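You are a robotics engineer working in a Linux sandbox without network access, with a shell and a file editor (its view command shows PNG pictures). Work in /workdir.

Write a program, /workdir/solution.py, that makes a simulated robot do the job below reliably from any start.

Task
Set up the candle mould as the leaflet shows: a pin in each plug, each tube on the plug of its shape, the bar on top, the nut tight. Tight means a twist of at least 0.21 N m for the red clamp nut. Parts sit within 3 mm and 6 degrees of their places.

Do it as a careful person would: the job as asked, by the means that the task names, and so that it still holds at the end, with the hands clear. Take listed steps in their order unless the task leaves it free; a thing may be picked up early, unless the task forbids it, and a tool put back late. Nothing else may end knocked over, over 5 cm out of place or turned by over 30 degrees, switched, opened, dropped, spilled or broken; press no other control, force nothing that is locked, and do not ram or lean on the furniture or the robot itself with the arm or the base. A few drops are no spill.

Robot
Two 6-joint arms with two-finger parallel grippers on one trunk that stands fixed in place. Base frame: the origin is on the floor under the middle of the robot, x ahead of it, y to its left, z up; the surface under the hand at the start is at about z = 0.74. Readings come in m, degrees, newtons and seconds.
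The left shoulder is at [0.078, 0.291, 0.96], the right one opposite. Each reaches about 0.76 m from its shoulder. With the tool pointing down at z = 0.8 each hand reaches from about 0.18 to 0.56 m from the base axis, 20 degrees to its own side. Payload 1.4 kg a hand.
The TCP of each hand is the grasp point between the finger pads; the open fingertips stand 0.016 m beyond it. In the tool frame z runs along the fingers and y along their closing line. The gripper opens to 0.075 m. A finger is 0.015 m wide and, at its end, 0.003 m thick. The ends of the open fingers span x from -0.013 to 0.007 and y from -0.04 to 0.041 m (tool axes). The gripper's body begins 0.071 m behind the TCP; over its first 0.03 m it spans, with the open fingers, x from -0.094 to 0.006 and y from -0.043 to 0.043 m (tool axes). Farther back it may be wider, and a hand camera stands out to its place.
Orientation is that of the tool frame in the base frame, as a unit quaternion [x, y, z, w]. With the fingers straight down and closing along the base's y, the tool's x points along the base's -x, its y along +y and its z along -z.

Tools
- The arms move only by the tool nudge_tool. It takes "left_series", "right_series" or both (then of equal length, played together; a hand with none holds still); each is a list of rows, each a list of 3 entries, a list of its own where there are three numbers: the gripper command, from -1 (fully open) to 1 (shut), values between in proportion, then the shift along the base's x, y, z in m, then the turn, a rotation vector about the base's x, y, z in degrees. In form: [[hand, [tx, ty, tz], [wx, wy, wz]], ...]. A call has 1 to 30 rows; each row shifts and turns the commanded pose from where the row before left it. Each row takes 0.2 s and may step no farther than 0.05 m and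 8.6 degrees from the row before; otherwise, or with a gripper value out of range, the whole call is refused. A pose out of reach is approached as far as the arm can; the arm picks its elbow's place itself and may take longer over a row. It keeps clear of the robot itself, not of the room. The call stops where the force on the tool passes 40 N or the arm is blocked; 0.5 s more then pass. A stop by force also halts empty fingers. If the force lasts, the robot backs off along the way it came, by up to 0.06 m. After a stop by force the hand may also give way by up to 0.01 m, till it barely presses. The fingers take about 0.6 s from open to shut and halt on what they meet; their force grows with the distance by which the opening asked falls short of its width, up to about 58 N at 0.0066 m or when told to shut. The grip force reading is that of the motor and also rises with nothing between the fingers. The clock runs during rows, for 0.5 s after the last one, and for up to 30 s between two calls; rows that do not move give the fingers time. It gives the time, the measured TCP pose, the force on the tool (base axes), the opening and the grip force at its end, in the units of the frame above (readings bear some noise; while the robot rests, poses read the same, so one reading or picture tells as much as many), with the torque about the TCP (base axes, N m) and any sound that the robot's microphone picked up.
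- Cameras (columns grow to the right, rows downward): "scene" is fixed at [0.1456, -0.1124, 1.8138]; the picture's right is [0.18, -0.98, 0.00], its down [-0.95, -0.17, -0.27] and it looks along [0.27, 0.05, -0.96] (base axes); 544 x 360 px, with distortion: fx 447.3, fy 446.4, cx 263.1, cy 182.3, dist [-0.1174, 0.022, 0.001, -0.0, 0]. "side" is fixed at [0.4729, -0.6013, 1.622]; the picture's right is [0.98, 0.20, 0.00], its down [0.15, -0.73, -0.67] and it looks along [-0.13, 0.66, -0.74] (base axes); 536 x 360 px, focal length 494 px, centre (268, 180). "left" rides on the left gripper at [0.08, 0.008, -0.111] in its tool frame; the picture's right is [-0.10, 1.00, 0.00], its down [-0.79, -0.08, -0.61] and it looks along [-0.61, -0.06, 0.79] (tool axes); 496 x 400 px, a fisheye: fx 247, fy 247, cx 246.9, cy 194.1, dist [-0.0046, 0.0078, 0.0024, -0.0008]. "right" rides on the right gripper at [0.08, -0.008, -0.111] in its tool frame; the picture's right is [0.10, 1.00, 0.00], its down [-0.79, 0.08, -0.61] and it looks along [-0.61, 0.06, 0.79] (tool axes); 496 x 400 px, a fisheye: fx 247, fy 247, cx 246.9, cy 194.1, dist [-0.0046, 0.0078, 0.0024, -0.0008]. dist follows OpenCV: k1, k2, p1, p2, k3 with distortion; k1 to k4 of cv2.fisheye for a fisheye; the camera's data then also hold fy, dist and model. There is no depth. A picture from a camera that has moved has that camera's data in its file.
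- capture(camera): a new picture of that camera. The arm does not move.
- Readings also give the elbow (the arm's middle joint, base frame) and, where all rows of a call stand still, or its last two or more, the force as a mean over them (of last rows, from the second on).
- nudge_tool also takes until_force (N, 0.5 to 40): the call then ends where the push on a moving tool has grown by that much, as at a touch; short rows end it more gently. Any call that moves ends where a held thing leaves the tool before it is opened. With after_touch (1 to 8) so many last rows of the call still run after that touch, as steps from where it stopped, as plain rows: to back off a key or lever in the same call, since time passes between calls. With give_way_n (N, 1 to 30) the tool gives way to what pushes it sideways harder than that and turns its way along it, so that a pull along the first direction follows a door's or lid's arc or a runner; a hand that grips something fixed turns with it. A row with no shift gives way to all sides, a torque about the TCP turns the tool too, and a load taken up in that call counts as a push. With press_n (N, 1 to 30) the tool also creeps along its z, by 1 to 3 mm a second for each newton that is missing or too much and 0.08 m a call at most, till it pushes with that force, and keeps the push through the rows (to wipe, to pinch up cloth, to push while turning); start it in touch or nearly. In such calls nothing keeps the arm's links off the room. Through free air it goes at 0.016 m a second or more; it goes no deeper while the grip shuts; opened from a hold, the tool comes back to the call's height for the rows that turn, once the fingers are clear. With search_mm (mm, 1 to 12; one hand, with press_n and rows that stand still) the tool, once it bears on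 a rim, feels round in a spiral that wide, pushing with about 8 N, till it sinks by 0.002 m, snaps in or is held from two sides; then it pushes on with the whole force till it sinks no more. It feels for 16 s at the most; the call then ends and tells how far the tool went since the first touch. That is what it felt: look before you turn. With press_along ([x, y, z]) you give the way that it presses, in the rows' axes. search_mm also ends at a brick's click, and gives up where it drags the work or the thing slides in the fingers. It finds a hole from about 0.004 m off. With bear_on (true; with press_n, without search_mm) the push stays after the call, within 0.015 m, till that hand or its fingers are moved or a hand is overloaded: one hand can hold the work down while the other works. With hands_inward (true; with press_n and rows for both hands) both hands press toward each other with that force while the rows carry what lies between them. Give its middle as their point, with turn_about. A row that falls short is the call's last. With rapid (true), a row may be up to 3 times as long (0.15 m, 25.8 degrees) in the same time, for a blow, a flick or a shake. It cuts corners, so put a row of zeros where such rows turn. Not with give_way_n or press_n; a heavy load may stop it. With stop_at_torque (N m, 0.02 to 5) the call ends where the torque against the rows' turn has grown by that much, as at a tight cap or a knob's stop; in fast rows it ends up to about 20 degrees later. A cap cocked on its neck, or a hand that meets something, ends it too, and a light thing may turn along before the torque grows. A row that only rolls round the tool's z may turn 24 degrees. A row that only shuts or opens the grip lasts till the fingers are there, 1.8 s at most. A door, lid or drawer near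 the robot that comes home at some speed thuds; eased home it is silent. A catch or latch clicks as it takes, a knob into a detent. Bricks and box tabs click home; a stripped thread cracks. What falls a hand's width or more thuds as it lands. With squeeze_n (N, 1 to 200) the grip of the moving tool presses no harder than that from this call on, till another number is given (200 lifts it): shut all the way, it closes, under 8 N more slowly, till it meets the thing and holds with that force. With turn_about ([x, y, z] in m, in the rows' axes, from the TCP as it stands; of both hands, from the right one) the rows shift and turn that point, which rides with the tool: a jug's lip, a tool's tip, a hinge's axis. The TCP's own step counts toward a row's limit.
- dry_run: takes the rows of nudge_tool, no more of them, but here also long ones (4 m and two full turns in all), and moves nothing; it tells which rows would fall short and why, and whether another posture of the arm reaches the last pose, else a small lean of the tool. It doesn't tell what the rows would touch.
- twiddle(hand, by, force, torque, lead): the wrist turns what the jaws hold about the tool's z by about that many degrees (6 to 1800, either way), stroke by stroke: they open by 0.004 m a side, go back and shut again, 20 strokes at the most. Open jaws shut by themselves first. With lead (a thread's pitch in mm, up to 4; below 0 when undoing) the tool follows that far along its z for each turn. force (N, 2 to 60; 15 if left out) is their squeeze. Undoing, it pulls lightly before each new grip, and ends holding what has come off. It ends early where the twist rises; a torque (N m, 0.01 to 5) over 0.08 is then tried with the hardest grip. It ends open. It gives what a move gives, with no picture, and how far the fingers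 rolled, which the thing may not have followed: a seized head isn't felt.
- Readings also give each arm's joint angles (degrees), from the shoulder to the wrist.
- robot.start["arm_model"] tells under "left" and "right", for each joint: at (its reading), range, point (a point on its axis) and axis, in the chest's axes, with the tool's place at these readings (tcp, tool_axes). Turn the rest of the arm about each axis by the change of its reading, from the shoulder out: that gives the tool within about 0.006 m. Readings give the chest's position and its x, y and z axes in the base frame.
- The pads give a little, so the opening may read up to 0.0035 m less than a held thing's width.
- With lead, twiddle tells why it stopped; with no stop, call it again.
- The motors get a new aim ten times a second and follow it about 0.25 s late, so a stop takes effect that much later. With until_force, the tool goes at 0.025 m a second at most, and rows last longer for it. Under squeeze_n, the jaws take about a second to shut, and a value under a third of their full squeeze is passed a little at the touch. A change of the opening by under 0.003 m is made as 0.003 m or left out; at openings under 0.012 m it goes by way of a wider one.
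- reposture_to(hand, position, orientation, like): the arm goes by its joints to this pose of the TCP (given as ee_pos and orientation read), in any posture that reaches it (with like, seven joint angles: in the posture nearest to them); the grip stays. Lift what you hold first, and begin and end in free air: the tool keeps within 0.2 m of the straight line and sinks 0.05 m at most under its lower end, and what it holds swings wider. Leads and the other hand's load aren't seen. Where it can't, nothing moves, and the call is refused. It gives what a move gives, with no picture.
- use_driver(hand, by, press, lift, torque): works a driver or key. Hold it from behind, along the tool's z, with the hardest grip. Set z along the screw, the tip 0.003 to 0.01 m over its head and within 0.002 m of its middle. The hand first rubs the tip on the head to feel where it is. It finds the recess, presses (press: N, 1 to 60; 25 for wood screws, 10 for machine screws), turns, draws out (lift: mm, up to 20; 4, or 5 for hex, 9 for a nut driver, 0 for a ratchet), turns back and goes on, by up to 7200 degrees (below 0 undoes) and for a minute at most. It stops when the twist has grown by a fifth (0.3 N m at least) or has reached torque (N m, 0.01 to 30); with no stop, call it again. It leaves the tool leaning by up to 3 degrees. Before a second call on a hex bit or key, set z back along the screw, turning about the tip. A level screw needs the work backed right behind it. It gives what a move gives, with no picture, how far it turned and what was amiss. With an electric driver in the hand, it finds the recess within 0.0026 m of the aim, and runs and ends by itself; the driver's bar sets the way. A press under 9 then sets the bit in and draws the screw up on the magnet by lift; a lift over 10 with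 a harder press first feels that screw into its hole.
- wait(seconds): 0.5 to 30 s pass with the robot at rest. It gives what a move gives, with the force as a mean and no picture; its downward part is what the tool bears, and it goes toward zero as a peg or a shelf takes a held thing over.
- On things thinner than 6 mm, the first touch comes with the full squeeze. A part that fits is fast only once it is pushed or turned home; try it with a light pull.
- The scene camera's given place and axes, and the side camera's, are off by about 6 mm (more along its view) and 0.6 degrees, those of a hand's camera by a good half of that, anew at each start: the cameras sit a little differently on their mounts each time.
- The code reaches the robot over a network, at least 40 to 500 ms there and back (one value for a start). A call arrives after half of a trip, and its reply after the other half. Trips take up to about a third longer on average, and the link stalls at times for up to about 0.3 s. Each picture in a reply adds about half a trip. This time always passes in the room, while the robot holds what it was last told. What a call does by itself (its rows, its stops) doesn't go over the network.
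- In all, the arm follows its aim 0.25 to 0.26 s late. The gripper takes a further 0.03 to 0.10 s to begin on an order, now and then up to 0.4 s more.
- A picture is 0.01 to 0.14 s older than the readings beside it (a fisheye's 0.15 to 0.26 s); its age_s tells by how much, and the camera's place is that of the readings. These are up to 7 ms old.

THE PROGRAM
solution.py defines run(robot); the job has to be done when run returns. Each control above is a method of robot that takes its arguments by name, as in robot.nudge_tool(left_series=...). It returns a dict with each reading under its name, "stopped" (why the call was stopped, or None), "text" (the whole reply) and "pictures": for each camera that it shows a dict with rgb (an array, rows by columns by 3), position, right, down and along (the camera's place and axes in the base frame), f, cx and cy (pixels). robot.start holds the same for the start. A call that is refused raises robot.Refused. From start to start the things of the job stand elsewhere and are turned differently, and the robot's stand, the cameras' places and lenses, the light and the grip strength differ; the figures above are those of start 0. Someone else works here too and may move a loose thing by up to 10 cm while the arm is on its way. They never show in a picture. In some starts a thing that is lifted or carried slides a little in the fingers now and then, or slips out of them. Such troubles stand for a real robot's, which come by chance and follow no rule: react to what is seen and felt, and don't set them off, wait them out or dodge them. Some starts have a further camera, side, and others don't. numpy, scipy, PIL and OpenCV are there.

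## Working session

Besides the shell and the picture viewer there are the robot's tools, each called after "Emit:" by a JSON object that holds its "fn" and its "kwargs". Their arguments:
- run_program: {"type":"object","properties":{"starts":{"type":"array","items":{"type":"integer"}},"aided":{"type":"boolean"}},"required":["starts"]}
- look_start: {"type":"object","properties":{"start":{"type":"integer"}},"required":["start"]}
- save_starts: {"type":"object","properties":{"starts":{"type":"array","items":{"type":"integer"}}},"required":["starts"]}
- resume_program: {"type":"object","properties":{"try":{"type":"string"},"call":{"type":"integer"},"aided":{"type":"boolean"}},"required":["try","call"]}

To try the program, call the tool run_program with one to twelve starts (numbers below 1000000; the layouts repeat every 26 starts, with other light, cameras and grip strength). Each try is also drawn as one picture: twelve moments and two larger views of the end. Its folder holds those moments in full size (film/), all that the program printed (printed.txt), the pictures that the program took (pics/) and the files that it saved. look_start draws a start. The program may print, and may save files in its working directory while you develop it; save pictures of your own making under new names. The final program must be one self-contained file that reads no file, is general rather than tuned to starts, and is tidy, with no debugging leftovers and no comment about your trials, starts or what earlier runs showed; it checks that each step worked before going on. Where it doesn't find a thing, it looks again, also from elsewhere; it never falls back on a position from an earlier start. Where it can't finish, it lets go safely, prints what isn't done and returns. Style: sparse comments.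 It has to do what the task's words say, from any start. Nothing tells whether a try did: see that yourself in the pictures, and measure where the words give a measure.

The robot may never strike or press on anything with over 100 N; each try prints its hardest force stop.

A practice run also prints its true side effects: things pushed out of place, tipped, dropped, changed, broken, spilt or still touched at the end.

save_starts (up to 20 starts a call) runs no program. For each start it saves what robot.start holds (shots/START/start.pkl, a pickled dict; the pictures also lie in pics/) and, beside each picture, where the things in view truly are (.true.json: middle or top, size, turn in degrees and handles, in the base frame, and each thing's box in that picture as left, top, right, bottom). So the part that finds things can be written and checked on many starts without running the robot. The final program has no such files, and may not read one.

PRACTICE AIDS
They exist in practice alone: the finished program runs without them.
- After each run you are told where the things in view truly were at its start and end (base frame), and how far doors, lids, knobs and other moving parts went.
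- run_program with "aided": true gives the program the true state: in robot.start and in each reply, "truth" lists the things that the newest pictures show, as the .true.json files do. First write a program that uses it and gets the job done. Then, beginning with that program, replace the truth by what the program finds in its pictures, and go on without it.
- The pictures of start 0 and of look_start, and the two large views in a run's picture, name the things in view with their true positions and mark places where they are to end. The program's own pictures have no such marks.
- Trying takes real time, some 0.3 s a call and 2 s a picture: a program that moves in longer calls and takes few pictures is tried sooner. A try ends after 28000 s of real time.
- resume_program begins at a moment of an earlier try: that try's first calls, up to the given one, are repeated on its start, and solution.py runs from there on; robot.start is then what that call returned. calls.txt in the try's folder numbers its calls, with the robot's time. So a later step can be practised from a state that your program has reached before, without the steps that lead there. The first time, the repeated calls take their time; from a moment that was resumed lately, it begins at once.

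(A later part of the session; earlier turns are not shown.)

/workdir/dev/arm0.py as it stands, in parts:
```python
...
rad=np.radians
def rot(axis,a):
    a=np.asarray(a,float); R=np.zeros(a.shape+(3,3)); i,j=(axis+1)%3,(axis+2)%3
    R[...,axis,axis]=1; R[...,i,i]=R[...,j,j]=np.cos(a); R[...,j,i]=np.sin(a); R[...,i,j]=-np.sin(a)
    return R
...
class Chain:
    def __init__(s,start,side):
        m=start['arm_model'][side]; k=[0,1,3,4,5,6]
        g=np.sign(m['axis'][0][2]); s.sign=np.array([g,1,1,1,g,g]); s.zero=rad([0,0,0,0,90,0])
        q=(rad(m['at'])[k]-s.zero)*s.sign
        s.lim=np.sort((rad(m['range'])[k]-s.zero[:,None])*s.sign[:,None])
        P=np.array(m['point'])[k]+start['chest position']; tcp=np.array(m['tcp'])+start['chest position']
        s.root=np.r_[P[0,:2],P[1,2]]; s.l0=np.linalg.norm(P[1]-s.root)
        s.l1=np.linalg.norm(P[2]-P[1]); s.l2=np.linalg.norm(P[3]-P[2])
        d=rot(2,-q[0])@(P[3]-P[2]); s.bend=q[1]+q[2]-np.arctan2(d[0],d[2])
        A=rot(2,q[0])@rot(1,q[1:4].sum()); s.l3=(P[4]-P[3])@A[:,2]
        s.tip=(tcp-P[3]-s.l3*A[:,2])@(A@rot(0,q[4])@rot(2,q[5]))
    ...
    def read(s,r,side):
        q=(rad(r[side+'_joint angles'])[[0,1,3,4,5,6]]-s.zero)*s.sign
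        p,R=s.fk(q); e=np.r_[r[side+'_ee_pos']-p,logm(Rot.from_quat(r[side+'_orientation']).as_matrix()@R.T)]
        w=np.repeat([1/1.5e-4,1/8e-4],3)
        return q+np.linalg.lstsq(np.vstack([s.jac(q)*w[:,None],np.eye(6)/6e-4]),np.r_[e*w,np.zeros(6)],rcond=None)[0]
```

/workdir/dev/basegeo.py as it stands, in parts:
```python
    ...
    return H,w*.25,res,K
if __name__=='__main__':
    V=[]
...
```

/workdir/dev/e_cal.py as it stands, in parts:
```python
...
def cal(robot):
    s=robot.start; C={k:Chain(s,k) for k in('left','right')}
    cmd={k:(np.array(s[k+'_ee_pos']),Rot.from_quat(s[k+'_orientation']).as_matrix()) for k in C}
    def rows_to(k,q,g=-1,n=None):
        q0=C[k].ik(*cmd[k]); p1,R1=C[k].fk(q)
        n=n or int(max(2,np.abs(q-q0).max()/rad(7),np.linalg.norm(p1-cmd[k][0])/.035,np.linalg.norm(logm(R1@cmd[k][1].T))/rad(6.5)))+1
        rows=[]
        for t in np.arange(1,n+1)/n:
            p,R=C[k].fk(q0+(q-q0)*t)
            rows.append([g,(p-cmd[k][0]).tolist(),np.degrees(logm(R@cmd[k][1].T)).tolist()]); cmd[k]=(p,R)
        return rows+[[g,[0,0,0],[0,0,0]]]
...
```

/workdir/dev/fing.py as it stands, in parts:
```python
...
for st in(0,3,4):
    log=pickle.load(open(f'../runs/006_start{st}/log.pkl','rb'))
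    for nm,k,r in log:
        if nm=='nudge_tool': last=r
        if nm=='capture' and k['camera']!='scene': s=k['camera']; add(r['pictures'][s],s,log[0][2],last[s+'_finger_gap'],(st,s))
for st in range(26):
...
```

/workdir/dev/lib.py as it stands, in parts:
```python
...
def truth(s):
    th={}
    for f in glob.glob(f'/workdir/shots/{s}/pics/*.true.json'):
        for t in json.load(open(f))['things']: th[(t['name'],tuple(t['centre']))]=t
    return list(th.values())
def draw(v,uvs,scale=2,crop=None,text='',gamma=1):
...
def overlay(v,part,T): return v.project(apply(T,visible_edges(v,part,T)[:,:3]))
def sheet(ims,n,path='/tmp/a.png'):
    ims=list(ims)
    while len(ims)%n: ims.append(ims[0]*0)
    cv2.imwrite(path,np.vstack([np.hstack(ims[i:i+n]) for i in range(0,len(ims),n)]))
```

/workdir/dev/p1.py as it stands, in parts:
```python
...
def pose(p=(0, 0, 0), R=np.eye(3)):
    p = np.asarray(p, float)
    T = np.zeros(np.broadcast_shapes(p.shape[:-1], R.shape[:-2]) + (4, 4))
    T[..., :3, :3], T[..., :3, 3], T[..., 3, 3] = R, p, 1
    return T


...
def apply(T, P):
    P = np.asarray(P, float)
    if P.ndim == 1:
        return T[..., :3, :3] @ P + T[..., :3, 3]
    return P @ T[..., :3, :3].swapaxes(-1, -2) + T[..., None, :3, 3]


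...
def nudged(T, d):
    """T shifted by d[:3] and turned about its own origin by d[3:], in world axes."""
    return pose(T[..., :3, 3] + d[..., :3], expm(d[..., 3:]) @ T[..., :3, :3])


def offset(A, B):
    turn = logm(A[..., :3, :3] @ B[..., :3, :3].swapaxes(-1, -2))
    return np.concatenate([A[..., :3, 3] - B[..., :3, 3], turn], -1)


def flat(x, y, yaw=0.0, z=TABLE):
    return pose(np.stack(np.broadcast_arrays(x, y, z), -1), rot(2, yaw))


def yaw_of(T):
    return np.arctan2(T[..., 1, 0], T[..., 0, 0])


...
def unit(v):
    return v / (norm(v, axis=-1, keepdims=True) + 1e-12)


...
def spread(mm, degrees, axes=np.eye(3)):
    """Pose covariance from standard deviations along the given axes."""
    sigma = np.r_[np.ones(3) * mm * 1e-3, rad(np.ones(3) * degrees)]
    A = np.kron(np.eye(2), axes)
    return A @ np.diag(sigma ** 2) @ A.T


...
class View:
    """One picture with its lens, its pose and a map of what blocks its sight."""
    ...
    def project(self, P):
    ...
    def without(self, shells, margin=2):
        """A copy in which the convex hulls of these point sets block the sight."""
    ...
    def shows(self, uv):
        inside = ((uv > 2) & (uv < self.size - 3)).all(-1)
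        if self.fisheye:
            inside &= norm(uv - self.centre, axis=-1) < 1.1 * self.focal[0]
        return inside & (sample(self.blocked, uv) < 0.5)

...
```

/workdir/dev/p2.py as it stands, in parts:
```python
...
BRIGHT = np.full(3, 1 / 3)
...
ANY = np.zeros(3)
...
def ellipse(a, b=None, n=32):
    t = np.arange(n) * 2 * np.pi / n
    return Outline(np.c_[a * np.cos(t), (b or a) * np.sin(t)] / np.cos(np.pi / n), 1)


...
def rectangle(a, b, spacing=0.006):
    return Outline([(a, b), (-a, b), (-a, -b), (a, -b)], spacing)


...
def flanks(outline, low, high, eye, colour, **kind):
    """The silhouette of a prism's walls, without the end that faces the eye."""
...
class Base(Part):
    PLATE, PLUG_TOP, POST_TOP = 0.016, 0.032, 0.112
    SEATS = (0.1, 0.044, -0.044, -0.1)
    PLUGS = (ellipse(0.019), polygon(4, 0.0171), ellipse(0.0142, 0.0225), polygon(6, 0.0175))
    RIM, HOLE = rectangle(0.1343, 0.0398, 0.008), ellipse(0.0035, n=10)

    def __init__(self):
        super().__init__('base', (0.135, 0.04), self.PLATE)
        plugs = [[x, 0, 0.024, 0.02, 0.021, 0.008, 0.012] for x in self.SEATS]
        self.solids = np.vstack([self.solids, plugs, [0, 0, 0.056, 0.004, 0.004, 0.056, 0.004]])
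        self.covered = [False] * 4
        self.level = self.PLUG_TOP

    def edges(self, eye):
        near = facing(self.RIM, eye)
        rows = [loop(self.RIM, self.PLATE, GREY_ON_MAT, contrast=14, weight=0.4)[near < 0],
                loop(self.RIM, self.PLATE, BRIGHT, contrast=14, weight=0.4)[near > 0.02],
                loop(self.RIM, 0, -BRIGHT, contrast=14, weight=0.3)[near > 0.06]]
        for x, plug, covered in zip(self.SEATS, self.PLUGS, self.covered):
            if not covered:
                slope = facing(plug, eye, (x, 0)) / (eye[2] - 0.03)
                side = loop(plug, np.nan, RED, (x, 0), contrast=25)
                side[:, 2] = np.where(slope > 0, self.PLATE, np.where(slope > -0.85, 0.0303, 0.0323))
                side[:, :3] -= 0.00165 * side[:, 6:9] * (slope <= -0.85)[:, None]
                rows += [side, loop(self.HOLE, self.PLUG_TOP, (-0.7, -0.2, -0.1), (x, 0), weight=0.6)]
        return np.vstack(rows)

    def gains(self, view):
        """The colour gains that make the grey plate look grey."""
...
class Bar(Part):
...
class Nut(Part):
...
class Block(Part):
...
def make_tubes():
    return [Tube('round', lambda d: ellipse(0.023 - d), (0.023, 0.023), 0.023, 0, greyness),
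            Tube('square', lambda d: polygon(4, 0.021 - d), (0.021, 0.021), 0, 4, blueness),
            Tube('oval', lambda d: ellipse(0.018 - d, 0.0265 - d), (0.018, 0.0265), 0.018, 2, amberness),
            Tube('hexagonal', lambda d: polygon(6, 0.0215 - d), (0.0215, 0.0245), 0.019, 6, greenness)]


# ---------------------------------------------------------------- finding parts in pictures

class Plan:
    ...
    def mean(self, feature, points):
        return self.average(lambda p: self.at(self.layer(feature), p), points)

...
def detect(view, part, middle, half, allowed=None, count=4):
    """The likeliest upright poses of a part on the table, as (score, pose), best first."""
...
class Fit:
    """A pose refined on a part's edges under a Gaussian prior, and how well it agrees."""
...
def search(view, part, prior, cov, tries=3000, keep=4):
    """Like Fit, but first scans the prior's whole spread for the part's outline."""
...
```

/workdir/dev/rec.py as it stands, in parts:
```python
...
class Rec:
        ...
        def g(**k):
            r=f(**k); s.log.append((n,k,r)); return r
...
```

```bash
cd /workdir/dev; cat > p3.py <<'E'


# ---------------------------------------------------------------- arms

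class Chain:
    """Closed-form kinematics of one arm, in joint angles that are alike for both arms."""
    JOINTS = [0, 1, 3, 4, 5, 6]

    def __init__(self, start, side):
        model, chest = start['arm_model'][side], np.array(start['chest position'])
        mirror = np.sign(model['axis'][0][2])
        self.side = side
        self.sign, self.zero = np.array([mirror, 1, 1, 1, mirror, mirror]), rad([0, 0, 0, 0, 90, 0])
        self.limits = np.sort((rad(model['range'])[self.JOINTS].T - self.zero).T * self.sign[:, None])
        q, P = self.canonical(model['at']), np.array(model['point'])[self.JOINTS] + chest
        self.root = np.r_[P[0, :2], P[1, 2]]
        forearm, wrist = rot(2, -q[0]) @ (P[3] - P[2]), rot(2, q[0]) @ rot(1, q[1:4].sum())
        self.bend = q[1] + q[2] - np.arctan2(forearm[0], forearm[2])
        self.links = norm(P[1] - self.root), norm(P[2] - P[1]), norm(forearm), (P[4] - P[3]) @ wrist[:, 2]
        self.tip = ((model['tcp'] + chest - P[3] - self.links[3] * wrist[:, 2])
                    @ wrist @ rot(0, q[4]) @ rot(2, q[5]))

    def canonical(self, degrees):
        return (rad(degrees)[self.JOINTS] - self.zero) * self.sign

    def frames(self, q):
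        """The places of shoulder, elbow and the two wrist joints, and the tool's pose."""
        yaw, pitch = rot(2, q[..., 0]), np.cumsum(q[..., 1:4], -1) - (0, self.bend, 0)
        points = [self.root + self.links[0] * yaw[..., 0]]
        for k in range(3):
            R = yaw @ rot(1, pitch[..., k])
            points.append(points[-1] + self.links[k + 1] * R[..., 2])
        R = R @ rot(0, q[..., 4]) @ rot(2, q[..., 5])
        return points, pose(points[-1] + R @ self.tip, R)

    def fk(self, q):
        return self.frames(q)[1]

    def ik(self, T):
        offset_, upper, fore, wrist = self.links
        w = apply(T, -self.tip) - self.root
        yaw = np.arctan2(w[..., 1], w[..., 0])
        L = rot(2, -yaw) @ T[..., :3, :3]
        pitch = np.arctan2(L[..., 0, 2], L[..., 2, 2]) % (2 * np.pi)
        r = np.hypot(w[..., 0], w[..., 1]) - offset_ - wrist * np.sin(pitch)
        z = w[..., 2] - wrist * np.cos(pitch)
        fold = np.arccos(np.clip((r * r + z * z - upper ** 2 - fore ** 2) / (2 * upper * fore), -1, 1))
        lift = np.arctan2(r, z) - np.arctan2(fore * np.sin(fold), upper + fore * np.cos(fold))
        return np.stack([yaw, lift, fold + self.bend, pitch - lift - fold - self.bend,
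                         -np.arcsin(np.clip(L[..., 1, 2], -1, 1)), np.arctan2(L[..., 1, 0], L[..., 1, 1])], -1)

    def margin(self, q):
        """Degrees to the nearest joint limit or to a stretched elbow."""
        limits = np.minimum(q - self.limits[:, 0], self.limits[:, 1] - q).min(-1)
        return np.degrees(np.minimum(limits, (q[..., 2] - self.bend - rad(8)) / 3))

    def load(self, q):
        """The rough torque of the arm's own weight on each joint."""
        P, T = self.frames(q)
        centres = [(a + b) / 2 for a, b in zip(P, P[1:])] + [P[3] + T[..., :3, :3] @ (0.005, 0, 0.07)]
        yaw = rot(2, q[..., 0])
        axes = [yaw[..., 1]] * 3 + [(yaw @ rot(1, q[..., 1:4].sum(-1)))[..., 0]]
        torque = np.zeros(q.shape)
        for j, axis in enumerate(axes):
            lever = sum(weight * (c - P[j]) for weight, c in zip((11.8, 9.8, 5.9, 9.8)[j:], centres[j:]))
            torque[..., j + 1] = lever[..., 0] * axis[..., 1] - lever[..., 1] * axis[..., 0]
        return torque

    def read(self, reply):
        """Joint angles from a reply, sharpened by its finer tool pose."""
        q = self.canonical(reply[self.side + '_joint angles'])
        T = pose(reply[self.side + '_ee_pos'], Rotation.from_quat(reply[self.side + '_orientation']).as_matrix())
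        weights = np.repeat([4.0, 0.75], 3)
        J = offset(self.fk(q + 1e-6 * np.eye(6)), self.fk(q)).T / 1e-6 * weights[:, None]
        return q + np.linalg.solve(J.T @ J + np.eye(6), J.T @ (weights * offset(T, self.fk(q))))


class Fingers:
    """The gripper's shape in the tool frame."""
    OPEN, FACE, TIP = 0.075, 0.0057, 0.016
    DEPTHS = np.array([-0.071, -0.052, -0.042, -0.03, -0.015, -0.005, 0.005, 0.015])
    THICKNESS = np.array([0.0221, 0.0221, 0.0187, 0.0134, 0.0072, 0.0057, 0.0037, 0.0016])
    BACK = np.array([-0.075, -0.065, -0.056, -0.0448, -0.031, -0.022, -0.0138, -0.0036])

    def __init__(self, gap):
        self.gap = gap

    def edges(self, eye):
        rows, z = [], np.linspace(-0.05, 0.013, 24)
        for k in (-1, 1):
            outer = np.c_[0 * z + self.FACE, k * (self.gap / 2 + np.interp(z, self.DEPTHS, self.THICKNESS)), z]
            inner = np.c_[np.interp(z, self.DEPTHS, self.BACK),
                          k * (self.gap / 2 + np.interp(z, (-0.03, -0.01, 0.005), (0.002, 0.0005, 0.0001))), z][8:]
            rows += [edges(P, unit(np.gradient(P, axis=0)), (0, side, 0), -BRIGHT, contrast=14)
                     for P, side in ((outer, k), (inner, -k))]
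            rows.append(edges([(0.0034, k * (self.gap / 2 + 0.001), 0.0159)], (0, 1, 0), UP, -BRIGHT, 14, 3))
        return np.vstack(rows)

    def shell(self):
        for k in (-1, 1):
            rings = [[(self.FACE, k * (self.gap / 2 + t), z), (self.FACE, k * self.gap / 2, z), (x, k * self.gap / 2, z)]
                     for z, t, x in zip(self.DEPTHS, self.THICKNESS, self.BACK)]
            yield from (np.array(a + b) for a, b in zip(rings, rings[1:]))
        yield np.array([(x, y, z) for x in (0.006, -0.094) for y in (-0.062, 0, 0.062) for z in (-0.067, -0.13)])

    def balls(self):
        """Spheres that cover fingers, body and camera, as rows of middle and radius."""
        rows = []
        for z in (0.0142, 0.01, 0.005, -0.001, -0.008, -0.016, -0.026, -0.038, -0.052):
            r, back = max(np.interp(z, self.DEPTHS, self.THICKNESS) / 2, 0.0015), np.interp(z, self.DEPTHS, self.BACK)
            count = int((self.FACE - back) / (r + 0.003)) + 1
            rows += [(x, k * (self.gap / 2 + r), z, r) for k in (-1, 1)
                     for x in np.linspace(back + r / 2, self.FACE + 0.001 - r, max(count, 2))]
        rows += [(x, y, -0.085, 0.02) for x in (-0.01, -0.044, -0.078) for y in (-0.045, -0.015, 0.015, 0.045)]
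        rows += [(-0.044, 0, -0.12, 0.042), (0.015, 0, -0.115, 0.015), (0.045, 0, -0.12, 0.015), (0.085, 0, -0.118, 0.027)]
        return np.array(rows)


class Hand:
    """One arm with its camera. It corrects for joint friction and for errors in the joint readings."""
    PLAY = rad([0.17, 0.05, 0.04, 0.03, 0.05, 0.04])
    # Error terms: joint offsets, sag under load, the tool's seat and the shoulder's seat.
    USUAL = np.r_[np.zeros(6), rad([0, 0.02, 0.05, 0.25, 0.8, 0]), 0.0026, 0, 0.0024, np.zeros(9)]
    DOUBT = np.r_[rad([0.5, 1.2, 1.8, 2, 1.5, 2.8, 0, 0.05, 0.1, 0.25, 0.3, 0]), [0.0015] * 3, rad([0.3] * 3),
                  0.007, 0.007, 0.001, rad([0, 0, 0.6])]

    def __init__(self, robot, side):
        self.robot, self.side, self.chain = robot, side, Chain(robot.start, side)
        self.reply, self.q = robot.start, self.chain.read(robot.start)
        self.aim, self.grip = self.chain.fk(self.q), -1.0
        self.bias, self.band, self.slack = np.zeros(6), rad([0.27, 0.85, 0.72, 0.5, 0.47, 0.42]), np.zeros(6)
        self.mount = inv(self.aim) @ View(robot.start['pictures'][side]).T
        self.errors, self.gains = self.USUAL, 1.0
        self.calibrated, self.load, self.hold, self.hold_cov = False, None, None, None

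    @property
    def gap(self):
        return self.reply[self.side + '_finger_gap']

    @property
    def links(self):
        return self.q - self.PLAY * self.slack

    @property
    def T(self):
        return self.tool(self.links)

    def tool(self, q, errors=None):
        e = self.errors if errors is None else errors
        T = self.chain.fk(q + e[:6] + e[6:12] * self.chain.load(q))
        return nudged(np.eye(4), e[18:]) @ T @ nudged(np.eye(4), e[12:18])

    def joints(self, T):
        e = self.errors
        q = self.chain.ik(inv(nudged(np.eye(4), e[18:])) @ T @ inv(nudged(np.eye(4), e[12:18]))) - e[:6]
        return q - e[6:12] * self.chain.load(q - e[6:12] * self.chain.load(q))

    def row_to(self, aim):
        step, self.aim = offset(aim, self.aim), aim
        return [self.grip, step[:3].tolist(), np.degrees(step[3:]).tolist()]

    def send(self, aims, **options):
        """Plays commanded poses, split into rows that the robot accepts."""
        poses, last = [], self.aim
        for aim in aims:
            step = offset(aim, last)
            n = int(max(norm(step[:3]) / 0.045, norm(step[3:]) / rad(8))) + 1
            poses += [nudged(last, step * (k + 1) / n) for k in range(n)]
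            last = aim
        for k in range(0, len(poses), 30):
            rows = [self.row_to(T) for T in poses[k:k + 30]]
            self.take(self.robot.nudge_tool(**{self.side + '_series': rows}, **options))
            if self.reply['stopped'] or 'out of reach' in self.reply['text']:
                self.aim, self.bias = self.chain.fk(self.q), np.zeros(6)
                return False
        return True

    def take(self, reply):
        q = self.chain.read(reply)
        self.slack = np.clip(self.slack + (q - self.q) / (2 * self.PLAY), -1, 1)
        self.reply, self.q = reply, q

    def follow(self, path, free=True, **options):
        """Runs through joint positions, each led by as much as friction will hold the joints back."""
        lead, last, heading, aims = self.chain.ik(self.aim) - self.q, self.links, np.zeros(6), []
        slack = self.slack
        for q in path:
            moving = np.abs(q - last) > rad(0.04)
            heading = np.where(moving, np.sign(q - last), heading)
            slack = np.clip(slack + (q - last) / self.PLAY, -1, 1)
            lead = np.where(moving, self.bias + heading * self.band, self.bias + 0.8 * (lead - self.bias))
            aims.append(q + self.PLAY * slack + lead)
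            last = np.where(moving, q, last)
        aims = np.clip(aims, self.chain.limits[:, 0] + rad(0.3), self.chain.limits[:, 1] - rad(0.3))
        done = self.send(self.chain.fk(np.vstack([aims, aims[-1:]])), **options)
        if done and free:
            surplus = np.clip(aims[-1] - self.q - lead, -0.03, 0.03)
            surplus[~moving] = 0
            self.bias = self.bias + 0.55 * surplus
            self.band = np.clip(self.band + 0.2 * surplus * heading, rad(0.1), rad(1.6))
        return done

    def line(self, T, step=0.012, **options):
        """A straight move that slows down at its end."""
        start = self.T
        d = offset(T, start)
        n = int(max(norm(d[:3]), 0.2 * norm(d[3:])) / step) + 1
        t = np.arange(1, n + 1) / n if n < 2 else np.r_[np.arange(1, n) / n, 1 - 0.25 / n, 1]
        return self.follow(self.joints(nudged(start, d * t[:, None])), **options)

    def settle(self, T, tolerance=0.001, point=np.zeros(3), step=0.012):
        """Moves straight to T and corrects until a point of the tool is within tolerance."""
        for _ in range(7):
            miss = (apply(self.T, point) - apply(T, point)) * (1, 1, 0.5)
            if norm(miss) < tolerance and norm(offset(self.T, T)[3:]) < rad(0.8):
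                return True
            if not self.line(T, step):
                return False
        return norm(miss) < 2 * tolerance

    def set_gap(self, gap, **options):
        self.grip = float(np.clip(1 - 2 * gap / Fingers.OPEN, -1, 1))
        self.send([self.aim] * 2, **options)

    def look(self):
        view = View(self.robot.capture(camera=self.side)['pictures'][self.side], self.gains)
        view.T = self.T @ self.mount
        return view.without(apply(self.T, P) for P in Fingers(self.gap).shell())

    def find_fingers(self, views):
        """Corrects the camera's seat on the gripper by where it sees the open fingers."""
        view = copy.copy(views[0])
        view.T, view.blocked = self.mount, 0 * view.blocked
        view.image = np.mean([np.sqrt(64 * v.image) for v in views], 0)
        lever = np.eye(6)
        lever[:3, 3:] = np.cross(np.eye(3), -view.eye).T
        fit = Fit(view, Fingers(Fingers.OPEN), np.eye(4), lever @ spread(2.7, 0.25) @ lever.T,
                  reaches=(12, 10, 8, 6, 4, 3, 2, 2))
        if fit.quality > 0.4:
            self.mount = inv(fit.T) @ self.mount

    def calibrate(self, sightings, base):
        """Fits the error terms to sightings of the base: joints, the camera pose assumed, the fit."""
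        Q, cameras, fits = zip(*sightings)
        Q, cameras, seen = np.array(Q), np.array(cameras), np.array([fit.T for fit in fits])
        sharpness = np.linalg.inv(np.linalg.cholesky([2 * fit.cov + spread(0.4, 0.08) for fit in fits]))

        def residuals(x):
            expected = cameras @ inv(self.tool(Q, self.USUAL + x * self.DOUBT) @ self.mount) @ base
            r = (sharpness @ offset(expected, seen)[..., None]).ravel()
            return np.r_[r / (1 + r * r / 9) ** 0.25, x]

        result = least_squares(residuals, np.zeros(len(self.USUAL)))
        self.errors = self.USUAL + result.x * self.DOUBT
        return norm(result.fun[:6 * len(Q)].reshape(-1, 6), axis=1)
E
python3 - <<'E'
s=open('/workdir/dev/p2.py').read()
s=s.replace('''        return np.vstack(rows)

    def gains(''','''        return np.vstack(rows + flanks(self.POST, self.post_foot, self.POST_TOP - 0.002, eye, ANY, weight=0.5)[-2:])

    def gains(''')
s=s.replace("RIM, HOLE = rectangle(0.1343, 0.0398, 0.008), ellipse(0.0035, n=10)","RIM, HOLE, POST = rectangle(0.1343, 0.0398, 0.008), ellipse(0.0035, n=10), ellipse(0.004, n=16)")
s=s.replace("        self.covered = [False] * 4\n","        self.covered, self.post_foot = [False] * 4, self.PLATE\n")
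open('/workdir/dev/p2.py','w').write(s)
E
cat > t2.py <<'E'
from lib import *
from multiprocessing import Pool
cv2.setNumThreads(1)
class R: pass
def views(st,side):
    log=pickle.load(open(f'../runs/006_start{st}/log.pkl','rb')); r=R(); r.start=log[0][2]; h=Hand(r,side); out=[]
    for n,k,rep in log:
        if n=='nudge_tool': h.take(rep)
        if n=='capture' and k['camera']=='scene': scene=rep['pictures']['scene']
        if n=='capture' and k['camera']==side: out.append((h.q,h.slack,h.reply,rep))
    def look(i):
        h.q,h.slack,h.reply,rep=out[i]; r.capture=lambda camera:rep; return h.look()
    return h,look,scene
def one(a):
    st,side=a; h,look,scene=views(st,side); b=Base(); v=View(scene); T=detect(v,b,(.52,.05),.22,count=1)[0][1]
    T=max([search(v,b,T@flat(0,0,a,0),spread([3,3,4],[.5,.5,1.5])) for a in (0,np.pi)],key=lambda f:f.support).T
    b.T=flat(T[0,3],T[1,3],yaw_of(T)); txt=f'{st} {side}\n'; m0=h.mount
    h.find_fingers([look(i) for i in range(18) if look(i) and h.gap>.074]); txt+=f' mount {offset(h.mount,m0)*np.repeat([1e3,57.3],3)}\n'
    S=[]; ims=[]
    for n,i in enumerate([0,4,7,10,13,16,1,2,3,5,6,8,9,11,12,14,15,17]):
        v=look(i); t0=time.time()
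        if n<6:
            sc,T=detect(v,b,b.T[:2,3],.05,count=1)[0] if n<3 else (0,b.T)
            if np.cos(yaw_of(T)-yaw_of(b.T))<0: T=T@flat(0,0,np.pi,0)
            f=search(v,b,T,spread(6,3) if n<3 else spread(3,1.5)); f=Fit(v,b,f.T,spread(10,5))
            if f.quality>.4: S.append((h.links,v.T,f)); res=h.calibrate(S,b.T)
            txt+=f' {i} det {sc:.2f} q {f.quality:.2f} {f.support:.0f} {offset(f.T,b.T)*np.repeat([1e3,57.3],3)} {res.round(1)} {time.time()-t0:.1f}s\n'
            if n==5: txt+=f' err {np.degrees(h.errors[:12]).round(1)} {h.errors[12:15]*1e3}\n'; E=[]
        else:
            f=Fit(v,b,b.T,spread(3,1.5)); E.append(np.r_[offset(f.T,b.T)*np.repeat([1e3,57.3],3),f.quality])
    E=np.array(E); txt+=f' test rms {np.sqrt((E**2).mean(0))} max {np.abs(E).max(0)}'
    pickle.dump((h.errors,h.mount,b.T),open(f'/tmp/cal{st}{side}.pkl','wb'))
    return txt
if __name__=='__main__':
  with Pool(2) as p:
    for r in p.imap(one,[(s,k) for s in(0,3,4) for k in('left','right')]): print(r)
E
python3 t2.py
```

```text
0 left
 mount [ 2.597  1.903  0.601 -0.233  0.303  0.126]
 0 det 1.00 q 0.67 124 [19.075 -8.041  9.097 -2.507 -1.514  3.987] [0.1] 0.6s
 4 det 1.00 q 0.75 138 [-2.73  -3.123 -1.126 -0.519  1.15  -0.072] [1.  2.2] 0.6s
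 7 det 1.00 q 0.72 111 [-1.247 -0.076  0.328 -0.279  1.469 -0.026] [1.4 1.9 2.3] 0.6s
 10 det 0.00 q 0.73 151 [-1.771 -1.283  0.869  0.016  0.376  0.12 ] [1.4 2.2 2.4 1.9] 0.3s
 13 det 0.00 q 0.76 157 [ 0.097  0.212 -0.94   0.383  1.75   0.054] [1.2 2.3 2.7 2.1 2.7] 0.4s
 16 det 0.00 q 0.73 127 [-0.983  0.98   0.184  0.448  0.971  0.211] [1.1 2.3 2.8 2.3 2.8 2.1] 0.4s
 err [ 0.3 -0.4  0.6  1.8 -0.5  4.8  0.   0.   0.1  0.1  0.9  0. ] [ 1.38  -0.118  1.839]
 test rms [0.907 0.492 0.556 0.216 0.916 0.105 0.706] max [2.039 1.059 1.026 0.371 1.467 0.212 0.759]
0 right
 mount [-1.334 -3.288  1.17   0.047  0.185 -0.076]
 0 det 1.00 q 0.72 149 [10.115 -4.834  5.64  -1.206 -1.163  0.296] [0.2] 0.6s
 4 det 1.00 q 0.69 142 [-0.788  0.481  0.689  0.163 -0.037  0.224] [0.7 0.5] 0.6s
 7 det 1.00 q 0.68 129 [ 0.978 -0.121  0.977 -0.02   0.228 -0.071] [0.7 0.5 0.6] 0.6s
 10 det 0.00 q 0.67 128 [ 1.491  0.376  0.194  0.139 -0.369  0.155] [0.9 0.7 1.  1. ] 0.3s
 13 det 0.00 q 0.68 78 [ 2.175  3.811 -3.244  0.508 -0.326  0.313] [1.  0.7 1.2 1.  1.9] 0.3s
 16 det 0.00 q 0.67 106 [ 0.203 -0.526 -0.649 -0.073  0.232  0.003] [1.1 1.  1.4 0.9 1.8 1. ] 0.3s
 err [ 0.1  0.8 -0.4  0.5 -0.9  1.6  0.   0.   0.   0.2  1.   0. ] [1.652 0.986 1.806]
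 test rms [0.93  0.757 0.767 0.133 0.575 0.139 0.682] max [1.543 1.506 1.447 0.265 1.48  0.372 0.777]
3 left
 mount [-2.39   0.981 -1.844 -0.295  0.085  0.084]
 0 det 1.00 q 0.76 145 [-15.348   0.214  -4.543  -2.906   4.784   2.319] [1.4] 0.5s
 4 det 1.00 q 0.76 157 [-3.189  1.08   1.104 -0.274  0.645  0.095] [2. 2.] 0.6s
 7 det 1.00 q 0.71 143 [-0.26   3.111  1.558  0.45   0.306  0.285] [2.4 2.5 1.6] 0.6s
 10 det 0.00 q 0.73 72 [-2.672 -0.335  3.359  0.451  1.264  0.441] [2.6 2.1 1.8 2.4] 0.3s
 13 det 0.00 q 0.70 143 [-0.544 -0.531  0.601 -0.161  0.877 -0.201] [2.7 2.  2.2 2.2 1.8] 0.3s
 16 det 0.00 q 0.75 114 [-0.544  0.366 -0.364  0.122  0.59   0.14 ] [2.7 2.  2.3 2.4 1.8 1.3] 0.3s
 err [-0.1  0.2 -0.8 -2.5 -2.9  4.   0.   0.   0.1  0.4  1.   0. ] [ 1.644 -0.357  1.574]
 test rms [0.725 0.592 0.706 0.264 0.628 0.186 0.731] max [1.497 1.039 1.691 0.424 1.119 0.375 0.803]
3 right
 mount [-1.549  0.579 -4.723 -0.057  0.025 -0.097]
 0 det 1.00 q 0.79 125 [-2.202  4.889  2.435 -1.081  0.384  0.915] [0.6] 0.6s
 4 det 1.00 q 0.73 139 [-1.484 -4.477 -1.038 -0.371 -0.17  -0.141] [1.7 1.1] 0.6s
 7 det 0.96 q 0.64 108 [ 0.863 -1.227  1.447 -0.255  0.182 -0.163] [1.7 0.8 0.9] 0.5s
 10 det 0.00 q 0.78 137 [ 0.522  0.969  0.462 -0.081  0.46   0.087] [1.8 1.  1.4 1.4] 0.3s
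 13 det 0.00 q 0.78 103 [-0.834  0.108  1.321  0.06   0.241 -0.349] [1.8 0.8 1.3 1.5 1.5] 0.3s
 16 det 0.00 q 0.75 148 [-0.511 -0.74   1.374 -0.321  0.415 -0.237] [1.9 0.9 1.3 1.5 1.5 1.2] 0.3s
 err [ 0.1 -0.1  0.3 -0.3 -0.2  1.7  0.   0.   0.   0.   1.1  0. ] [ 2.094 -0.229  1.469]
 test rms [1.175 0.869 0.742 0.192 0.433 0.147 0.732] max [2.166 1.774 1.72  0.309 0.786 0.266 0.806]
4 left
 mount [ 2.682 -3.842 -3.36  -0.076  0.324  0.05 ]
 0 det 1.00 q 0.76 128 [ -7.178 -10.912  -4.203   0.794   2.948  -1.714] [1.3] 0.6s
 4 det 0.94 q 0.82 107 [-1.801  0.94  -1.613  0.553  0.548  0.033] [1.7 1.2] 0.6s
 7 det 0.77 q 0.81 97 [ 0.01  -1.297  0.553  0.301  0.515 -0.17 ] [2.  1.5 1.3] 0.5s
 10 det 0.00 q 0.76 158 [1.648 0.451 1.132 0.59  0.192 0.187] [2.2 1.7 1.1 1.1] 0.3s
 13 det 0.00 q 0.80 148 [-0.145  1.135 -0.353  0.768  0.873  0.152] [2.5 1.4 1.  0.9 2. ] 0.4s
 16 det 0.00 q 0.79 163 [-1.815 -1.808  0.241 -0.494  0.267 -0.092] [2.  2.1 1.8 1.6 2.6 2.6] 0.3s
 err [-0.2 -0.5  0.7 -2.2 -1.  -1.   0.   0.   0.1  0.3  0.7  0. ] [ 1.997 -0.53   1.959]
 test rms [0.429 1.04  0.924 0.194 0.345 0.132 0.77 ] max [0.874 1.812 1.464 0.328 0.627 0.218 0.811]
4 right
 mount [ 1.936 -1.39  -5.925  0.076  0.017 -0.102]
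 0 det 0.66 q 0.49 62 [ -2.356 -21.649  -4.385  -1.777   1.662   0.77 ] [0.7] 0.6s
 4 det 1.00 q 0.65 116 [1.177 0.347 0.942 0.885 0.141 0.088] [0.8 1.5] 0.6s
 7 det 1.00 q 0.60 116 [-1.493  2.434  0.915  0.148  0.507  0.25 ] [1.2 1.6 1.7] 0.6s
 10 det 0.00 q 0.57 83 [-0.682 -1.298  1.228 -0.249 -0.065 -0.134] [0.8 1.8 1.7 1. ] 0.3s
 13 det 0.00 q 0.57 76 [-1.031  0.497  1.792  0.02   0.044  0.071] [1.2 2.  2.2 1.3 1.7] 0.3s
 16 det 0.00 q 0.69 143 [ 0.518 -0.5    0.756 -0.01   0.093 -0.067] [1.2 1.9 2.5 1.2 1.9 0.8] 0.3s
 err [ 0.   0.2  0.2 -2.2 -0.   0.7  0.   0.   0.   0.1  0.8  0. ] [0.525 0.464 2.23 ]
 test rms [0.78  0.99  0.941 0.252 0.187 0.19  0.605] max [1.357 2.105 1.554 0.481 0.518 0.366 0.687]
```

```bash
cd /workdir/dev; cat > /tmp/x.py <<'E'
import sys; sys.path.insert(0,'/workdir/dev')
from t2 import *
ims=[]
for st,side,I in((0,'left',(3,9)),(3,'right',(2,8)),(4,'left',(5,11))):
    h,look,scene=views(st,side); h.errors,h.mount,T=pickle.load(open(f'/tmp/cal{st}{side}.pkl','rb')); b=Base()
    for i in I:
        v=look(i); f=Fit(v,b,T,spread(3,.2)); c=v.project(apply(T,[0,0,.05]))
        top=apply(f.T,np.c_[b.POST.points,np.full(16,.112)])
        ims.append(draw(v,[(overlay(v,b,f.T),(0,255,0)),(v.project(top),(0,0,255))],4,(*c,160,130),gamma=.7))
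sheet(ims,3)
E
python3 /tmp/x.py
```

```text
(no output)
```

View /tmp/a.png

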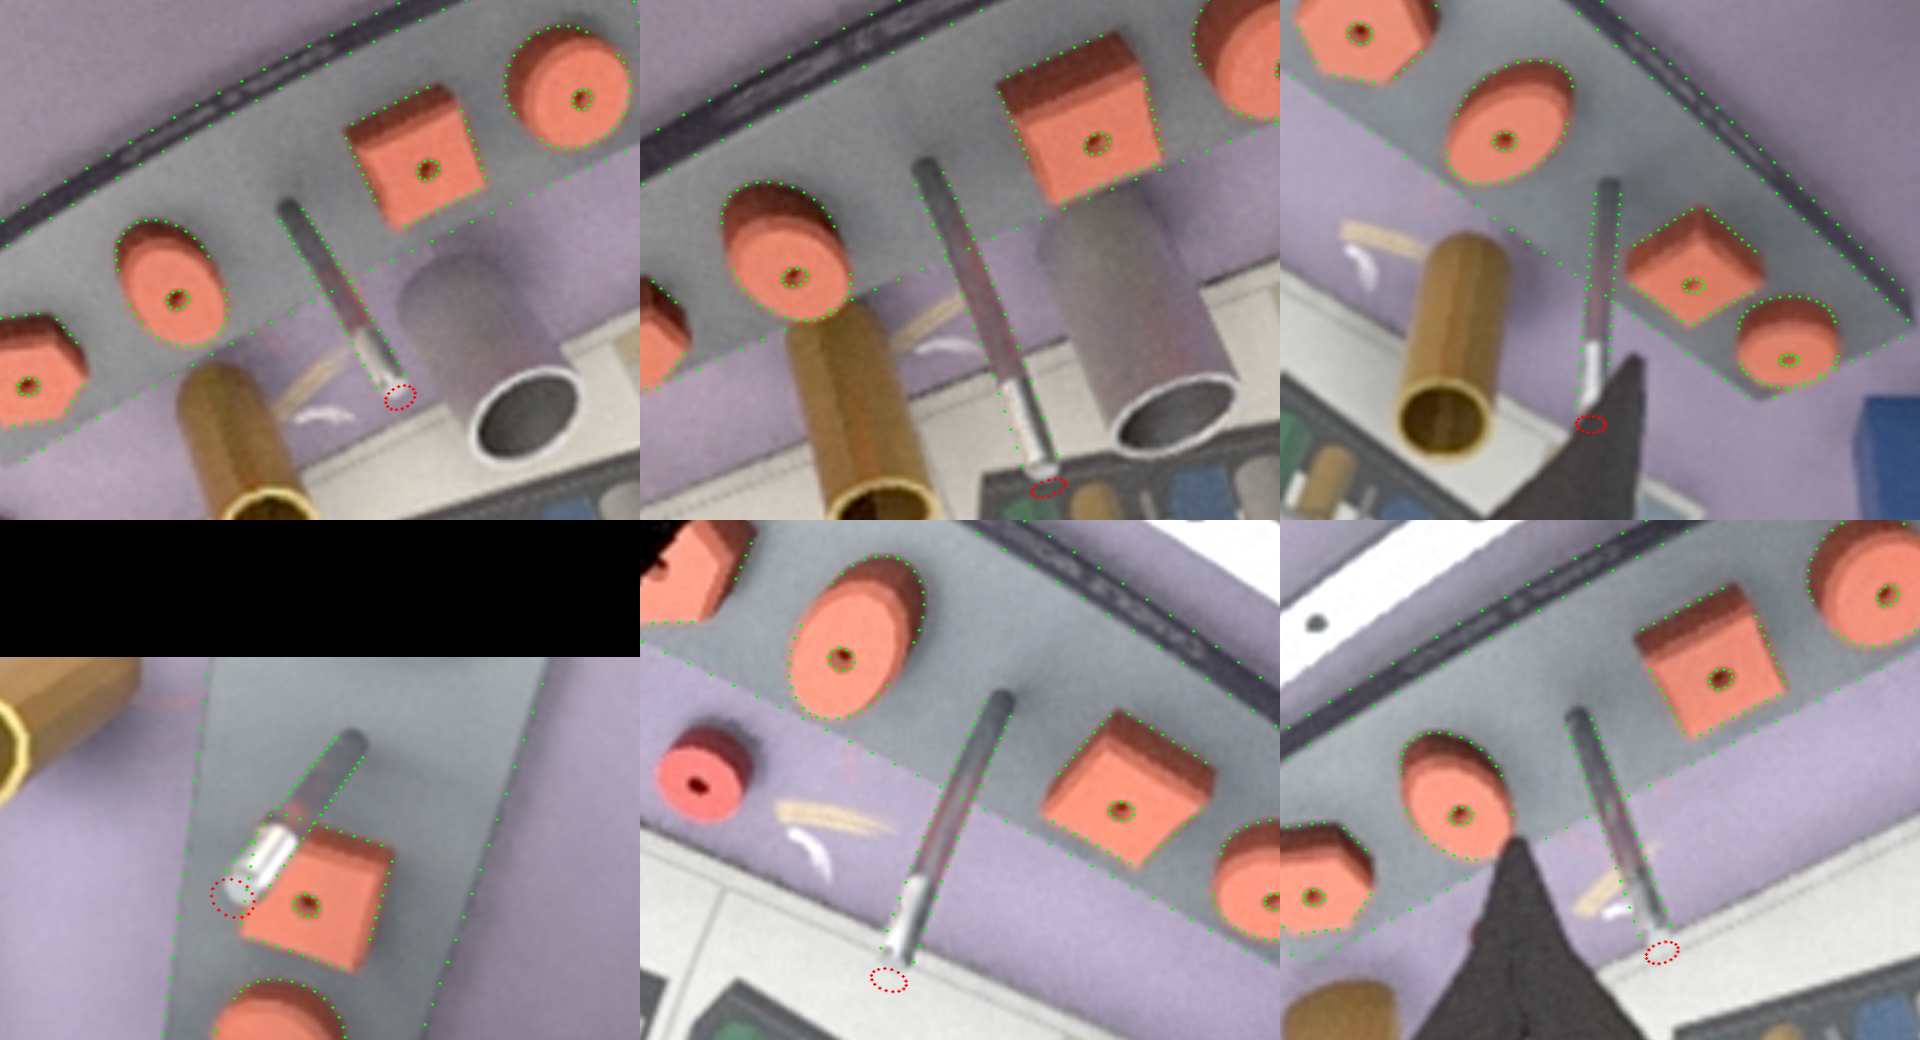

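```bash
cd /workdir/dev; sed -i 's/ellipse(0.004, n=16)/ellipse(0.0035, n=16)/; s/self.POST_TOP - 0.002, eye/self.POST_TOP - 0.005, eye/' p2.py; cat > /tmp/x.py <<'E'
import sys; sys.path.insert(0,'/workdir/dev')
from t2 import *
ims=[]; ims2=[]
for st,Tb in((0,flat(.48,.145,np.pi/2)),(3,flat(.53,-.005,np.pi/2))):
  th=truth(st); E={}
  for side in('left','right'):
    h,look,scene=views(st,side); h.errors,h.mount,T=pickle.load(open(f'/tmp/cal{st}{side}.pkl','rb')); b=Base()
    for i in range(0,18):
        v=look(i); f=Fit(v,b,T,spread(3,.2)); v.T=Tb@inv(f.T)@v.T
        if i==0: b.T=Tb; h.gains=b.gains(v); print(h.gains)
        for part,n in zip(make_tubes()+[Bar(),Nut(),Block()],['round','square','oval','hexagonal','wick bar','nut','wick pin']):
            c=[t['centre'] for t in th if n in t['name'] and 'block' not in t['name']]
            if not c: continue
            c=np.mean(c,0); P=np.r_[c[:2],.74+part.level]
            if np.linalg.norm(P-v.eye)>.33 or not v.shows(v.project(P[None]+np.array([[0,0,0],[.02,0,0],[-.02,0,0],[0,.02,0],[0,-.02,0]]))).all(): continue
            d=detect(v,part,c,.05,count=2); g=search(v,part,d[0][1],spread([3,3,.7],[.3,.3,4]),600,2)
            E.setdefault(n,[]).append(np.r_[d[0][0],d[1][0],g.quality,(g.T[:3,3]-np.r_[c[:2],.74])*1e3,np.degrees(yaw_of(g.T))%(360/max(part.turns,1))])
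            if len(E[n])==2: ims.append(draw(v,[(overlay(v,part,g.T),(0,255,0))],2.5,(*v.project(P-[0,0,part.level/2]),110,110),gamma=.7))
  for n in E: print(st,n,len(E[n]),'mean',np.mean(E[n],0).round(2),'sd',np.std(E[n],0).round(2),'min',np.min(E[n],0)[[0,2]].round(2))
sheet(ims,7)
E
python3 /tmp/x.py
```

```text
[1.001 1.002 0.996]
[1.041 1.004 0.962]
0 square 10 mean [ 0.78  0.28  0.66 -0.86 -0.8  -1.19 21.65] sd [0.07 0.05 0.08 0.48 1.03 0.45 0.6 ] min [0.63 0.47]
0 wick bar 18 mean [ 0.86  0.58  0.79  0.41 -1.79 -1.33 82.67] sd [0.13 0.1  0.05 0.4  1.33 0.44 0.1 ] min [0.57 0.69]
0 hexagonal 3 mean [ 0.82  0.37  0.61 -3.14 -2.24 -1.01 56.44] sd [0.04 0.01 0.03 0.6  0.69 0.18 1.48] min [0.78 0.58]
0 round 14 mean [  0.9    0.43   0.57  -3.75  -0.75  -0.97 154.69] sd [  0.04   0.04   0.06   1.08   1.55   0.28 177.12] min [0.83 0.47]
0 oval 22 mean [ 0.82  0.37  0.65 -4.5  -0.31 -0.69 80.02] sd [0.02 0.02 0.05 1.64 1.91 0.24 1.94] min [0.79 0.56]
0 wick pin 1 mean [ 0.63  0.38  0.7  -2.07  2.62 -2.53 33.39] sd [0. 0. 0. 0. 0. 0. 0.] min [0.63 0.7 ]
0 nut 5 mean [  1.     0.35   0.48  -4.17   0.37  -0.46 215.97] sd [  0.     0.07   0.01   0.81   0.42   0.03 175.89] min [1.   0.46]
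[1.062 0.99  0.95 ]
[1.054 1.005 0.955]
3 round 8 mean [  0.94   0.36   0.6   -2.87  -2.56  -1.01 269.75] sd [  0.05   0.04   0.06   0.38   0.85   0.21 155.58] min [0.86 0.46]
3 square 7 mean [ 0.69  0.39  0.64 -3.1  -1.28 -0.98 47.56] sd [0.04 0.02 0.07 0.58 0.71 0.19 0.61] min [0.61 0.53]
3 oval 22 mean [  0.8    0.39   0.63  -4.06  -0.53  -0.51 120.92] sd [0.04 0.04 0.07 1.44 1.68 0.29 1.7 ] min [0.71 0.51]
3 wick bar 12 mean [ 0.88  0.61  0.8   0.44  1.41 -1.02 82.24] sd [0.14 0.05 0.05 0.79 2.12 0.35 0.12] min [0.61 0.67]
3 wick pin 3 mean [  0.89   0.4    0.69  -2.53   4.14  -1.74 173.7 ] sd [0.08 0.03 0.03 1.61 0.32 0.73 0.1 ] min [0.79 0.65]
3 hexagonal 1 mean [ 0.88  0.33  0.46 -2.19 -3.37 -1.02 34.7 ] sd [0. 0. 0. 0. 0. 0. 0.] min [0.88 0.46]
```

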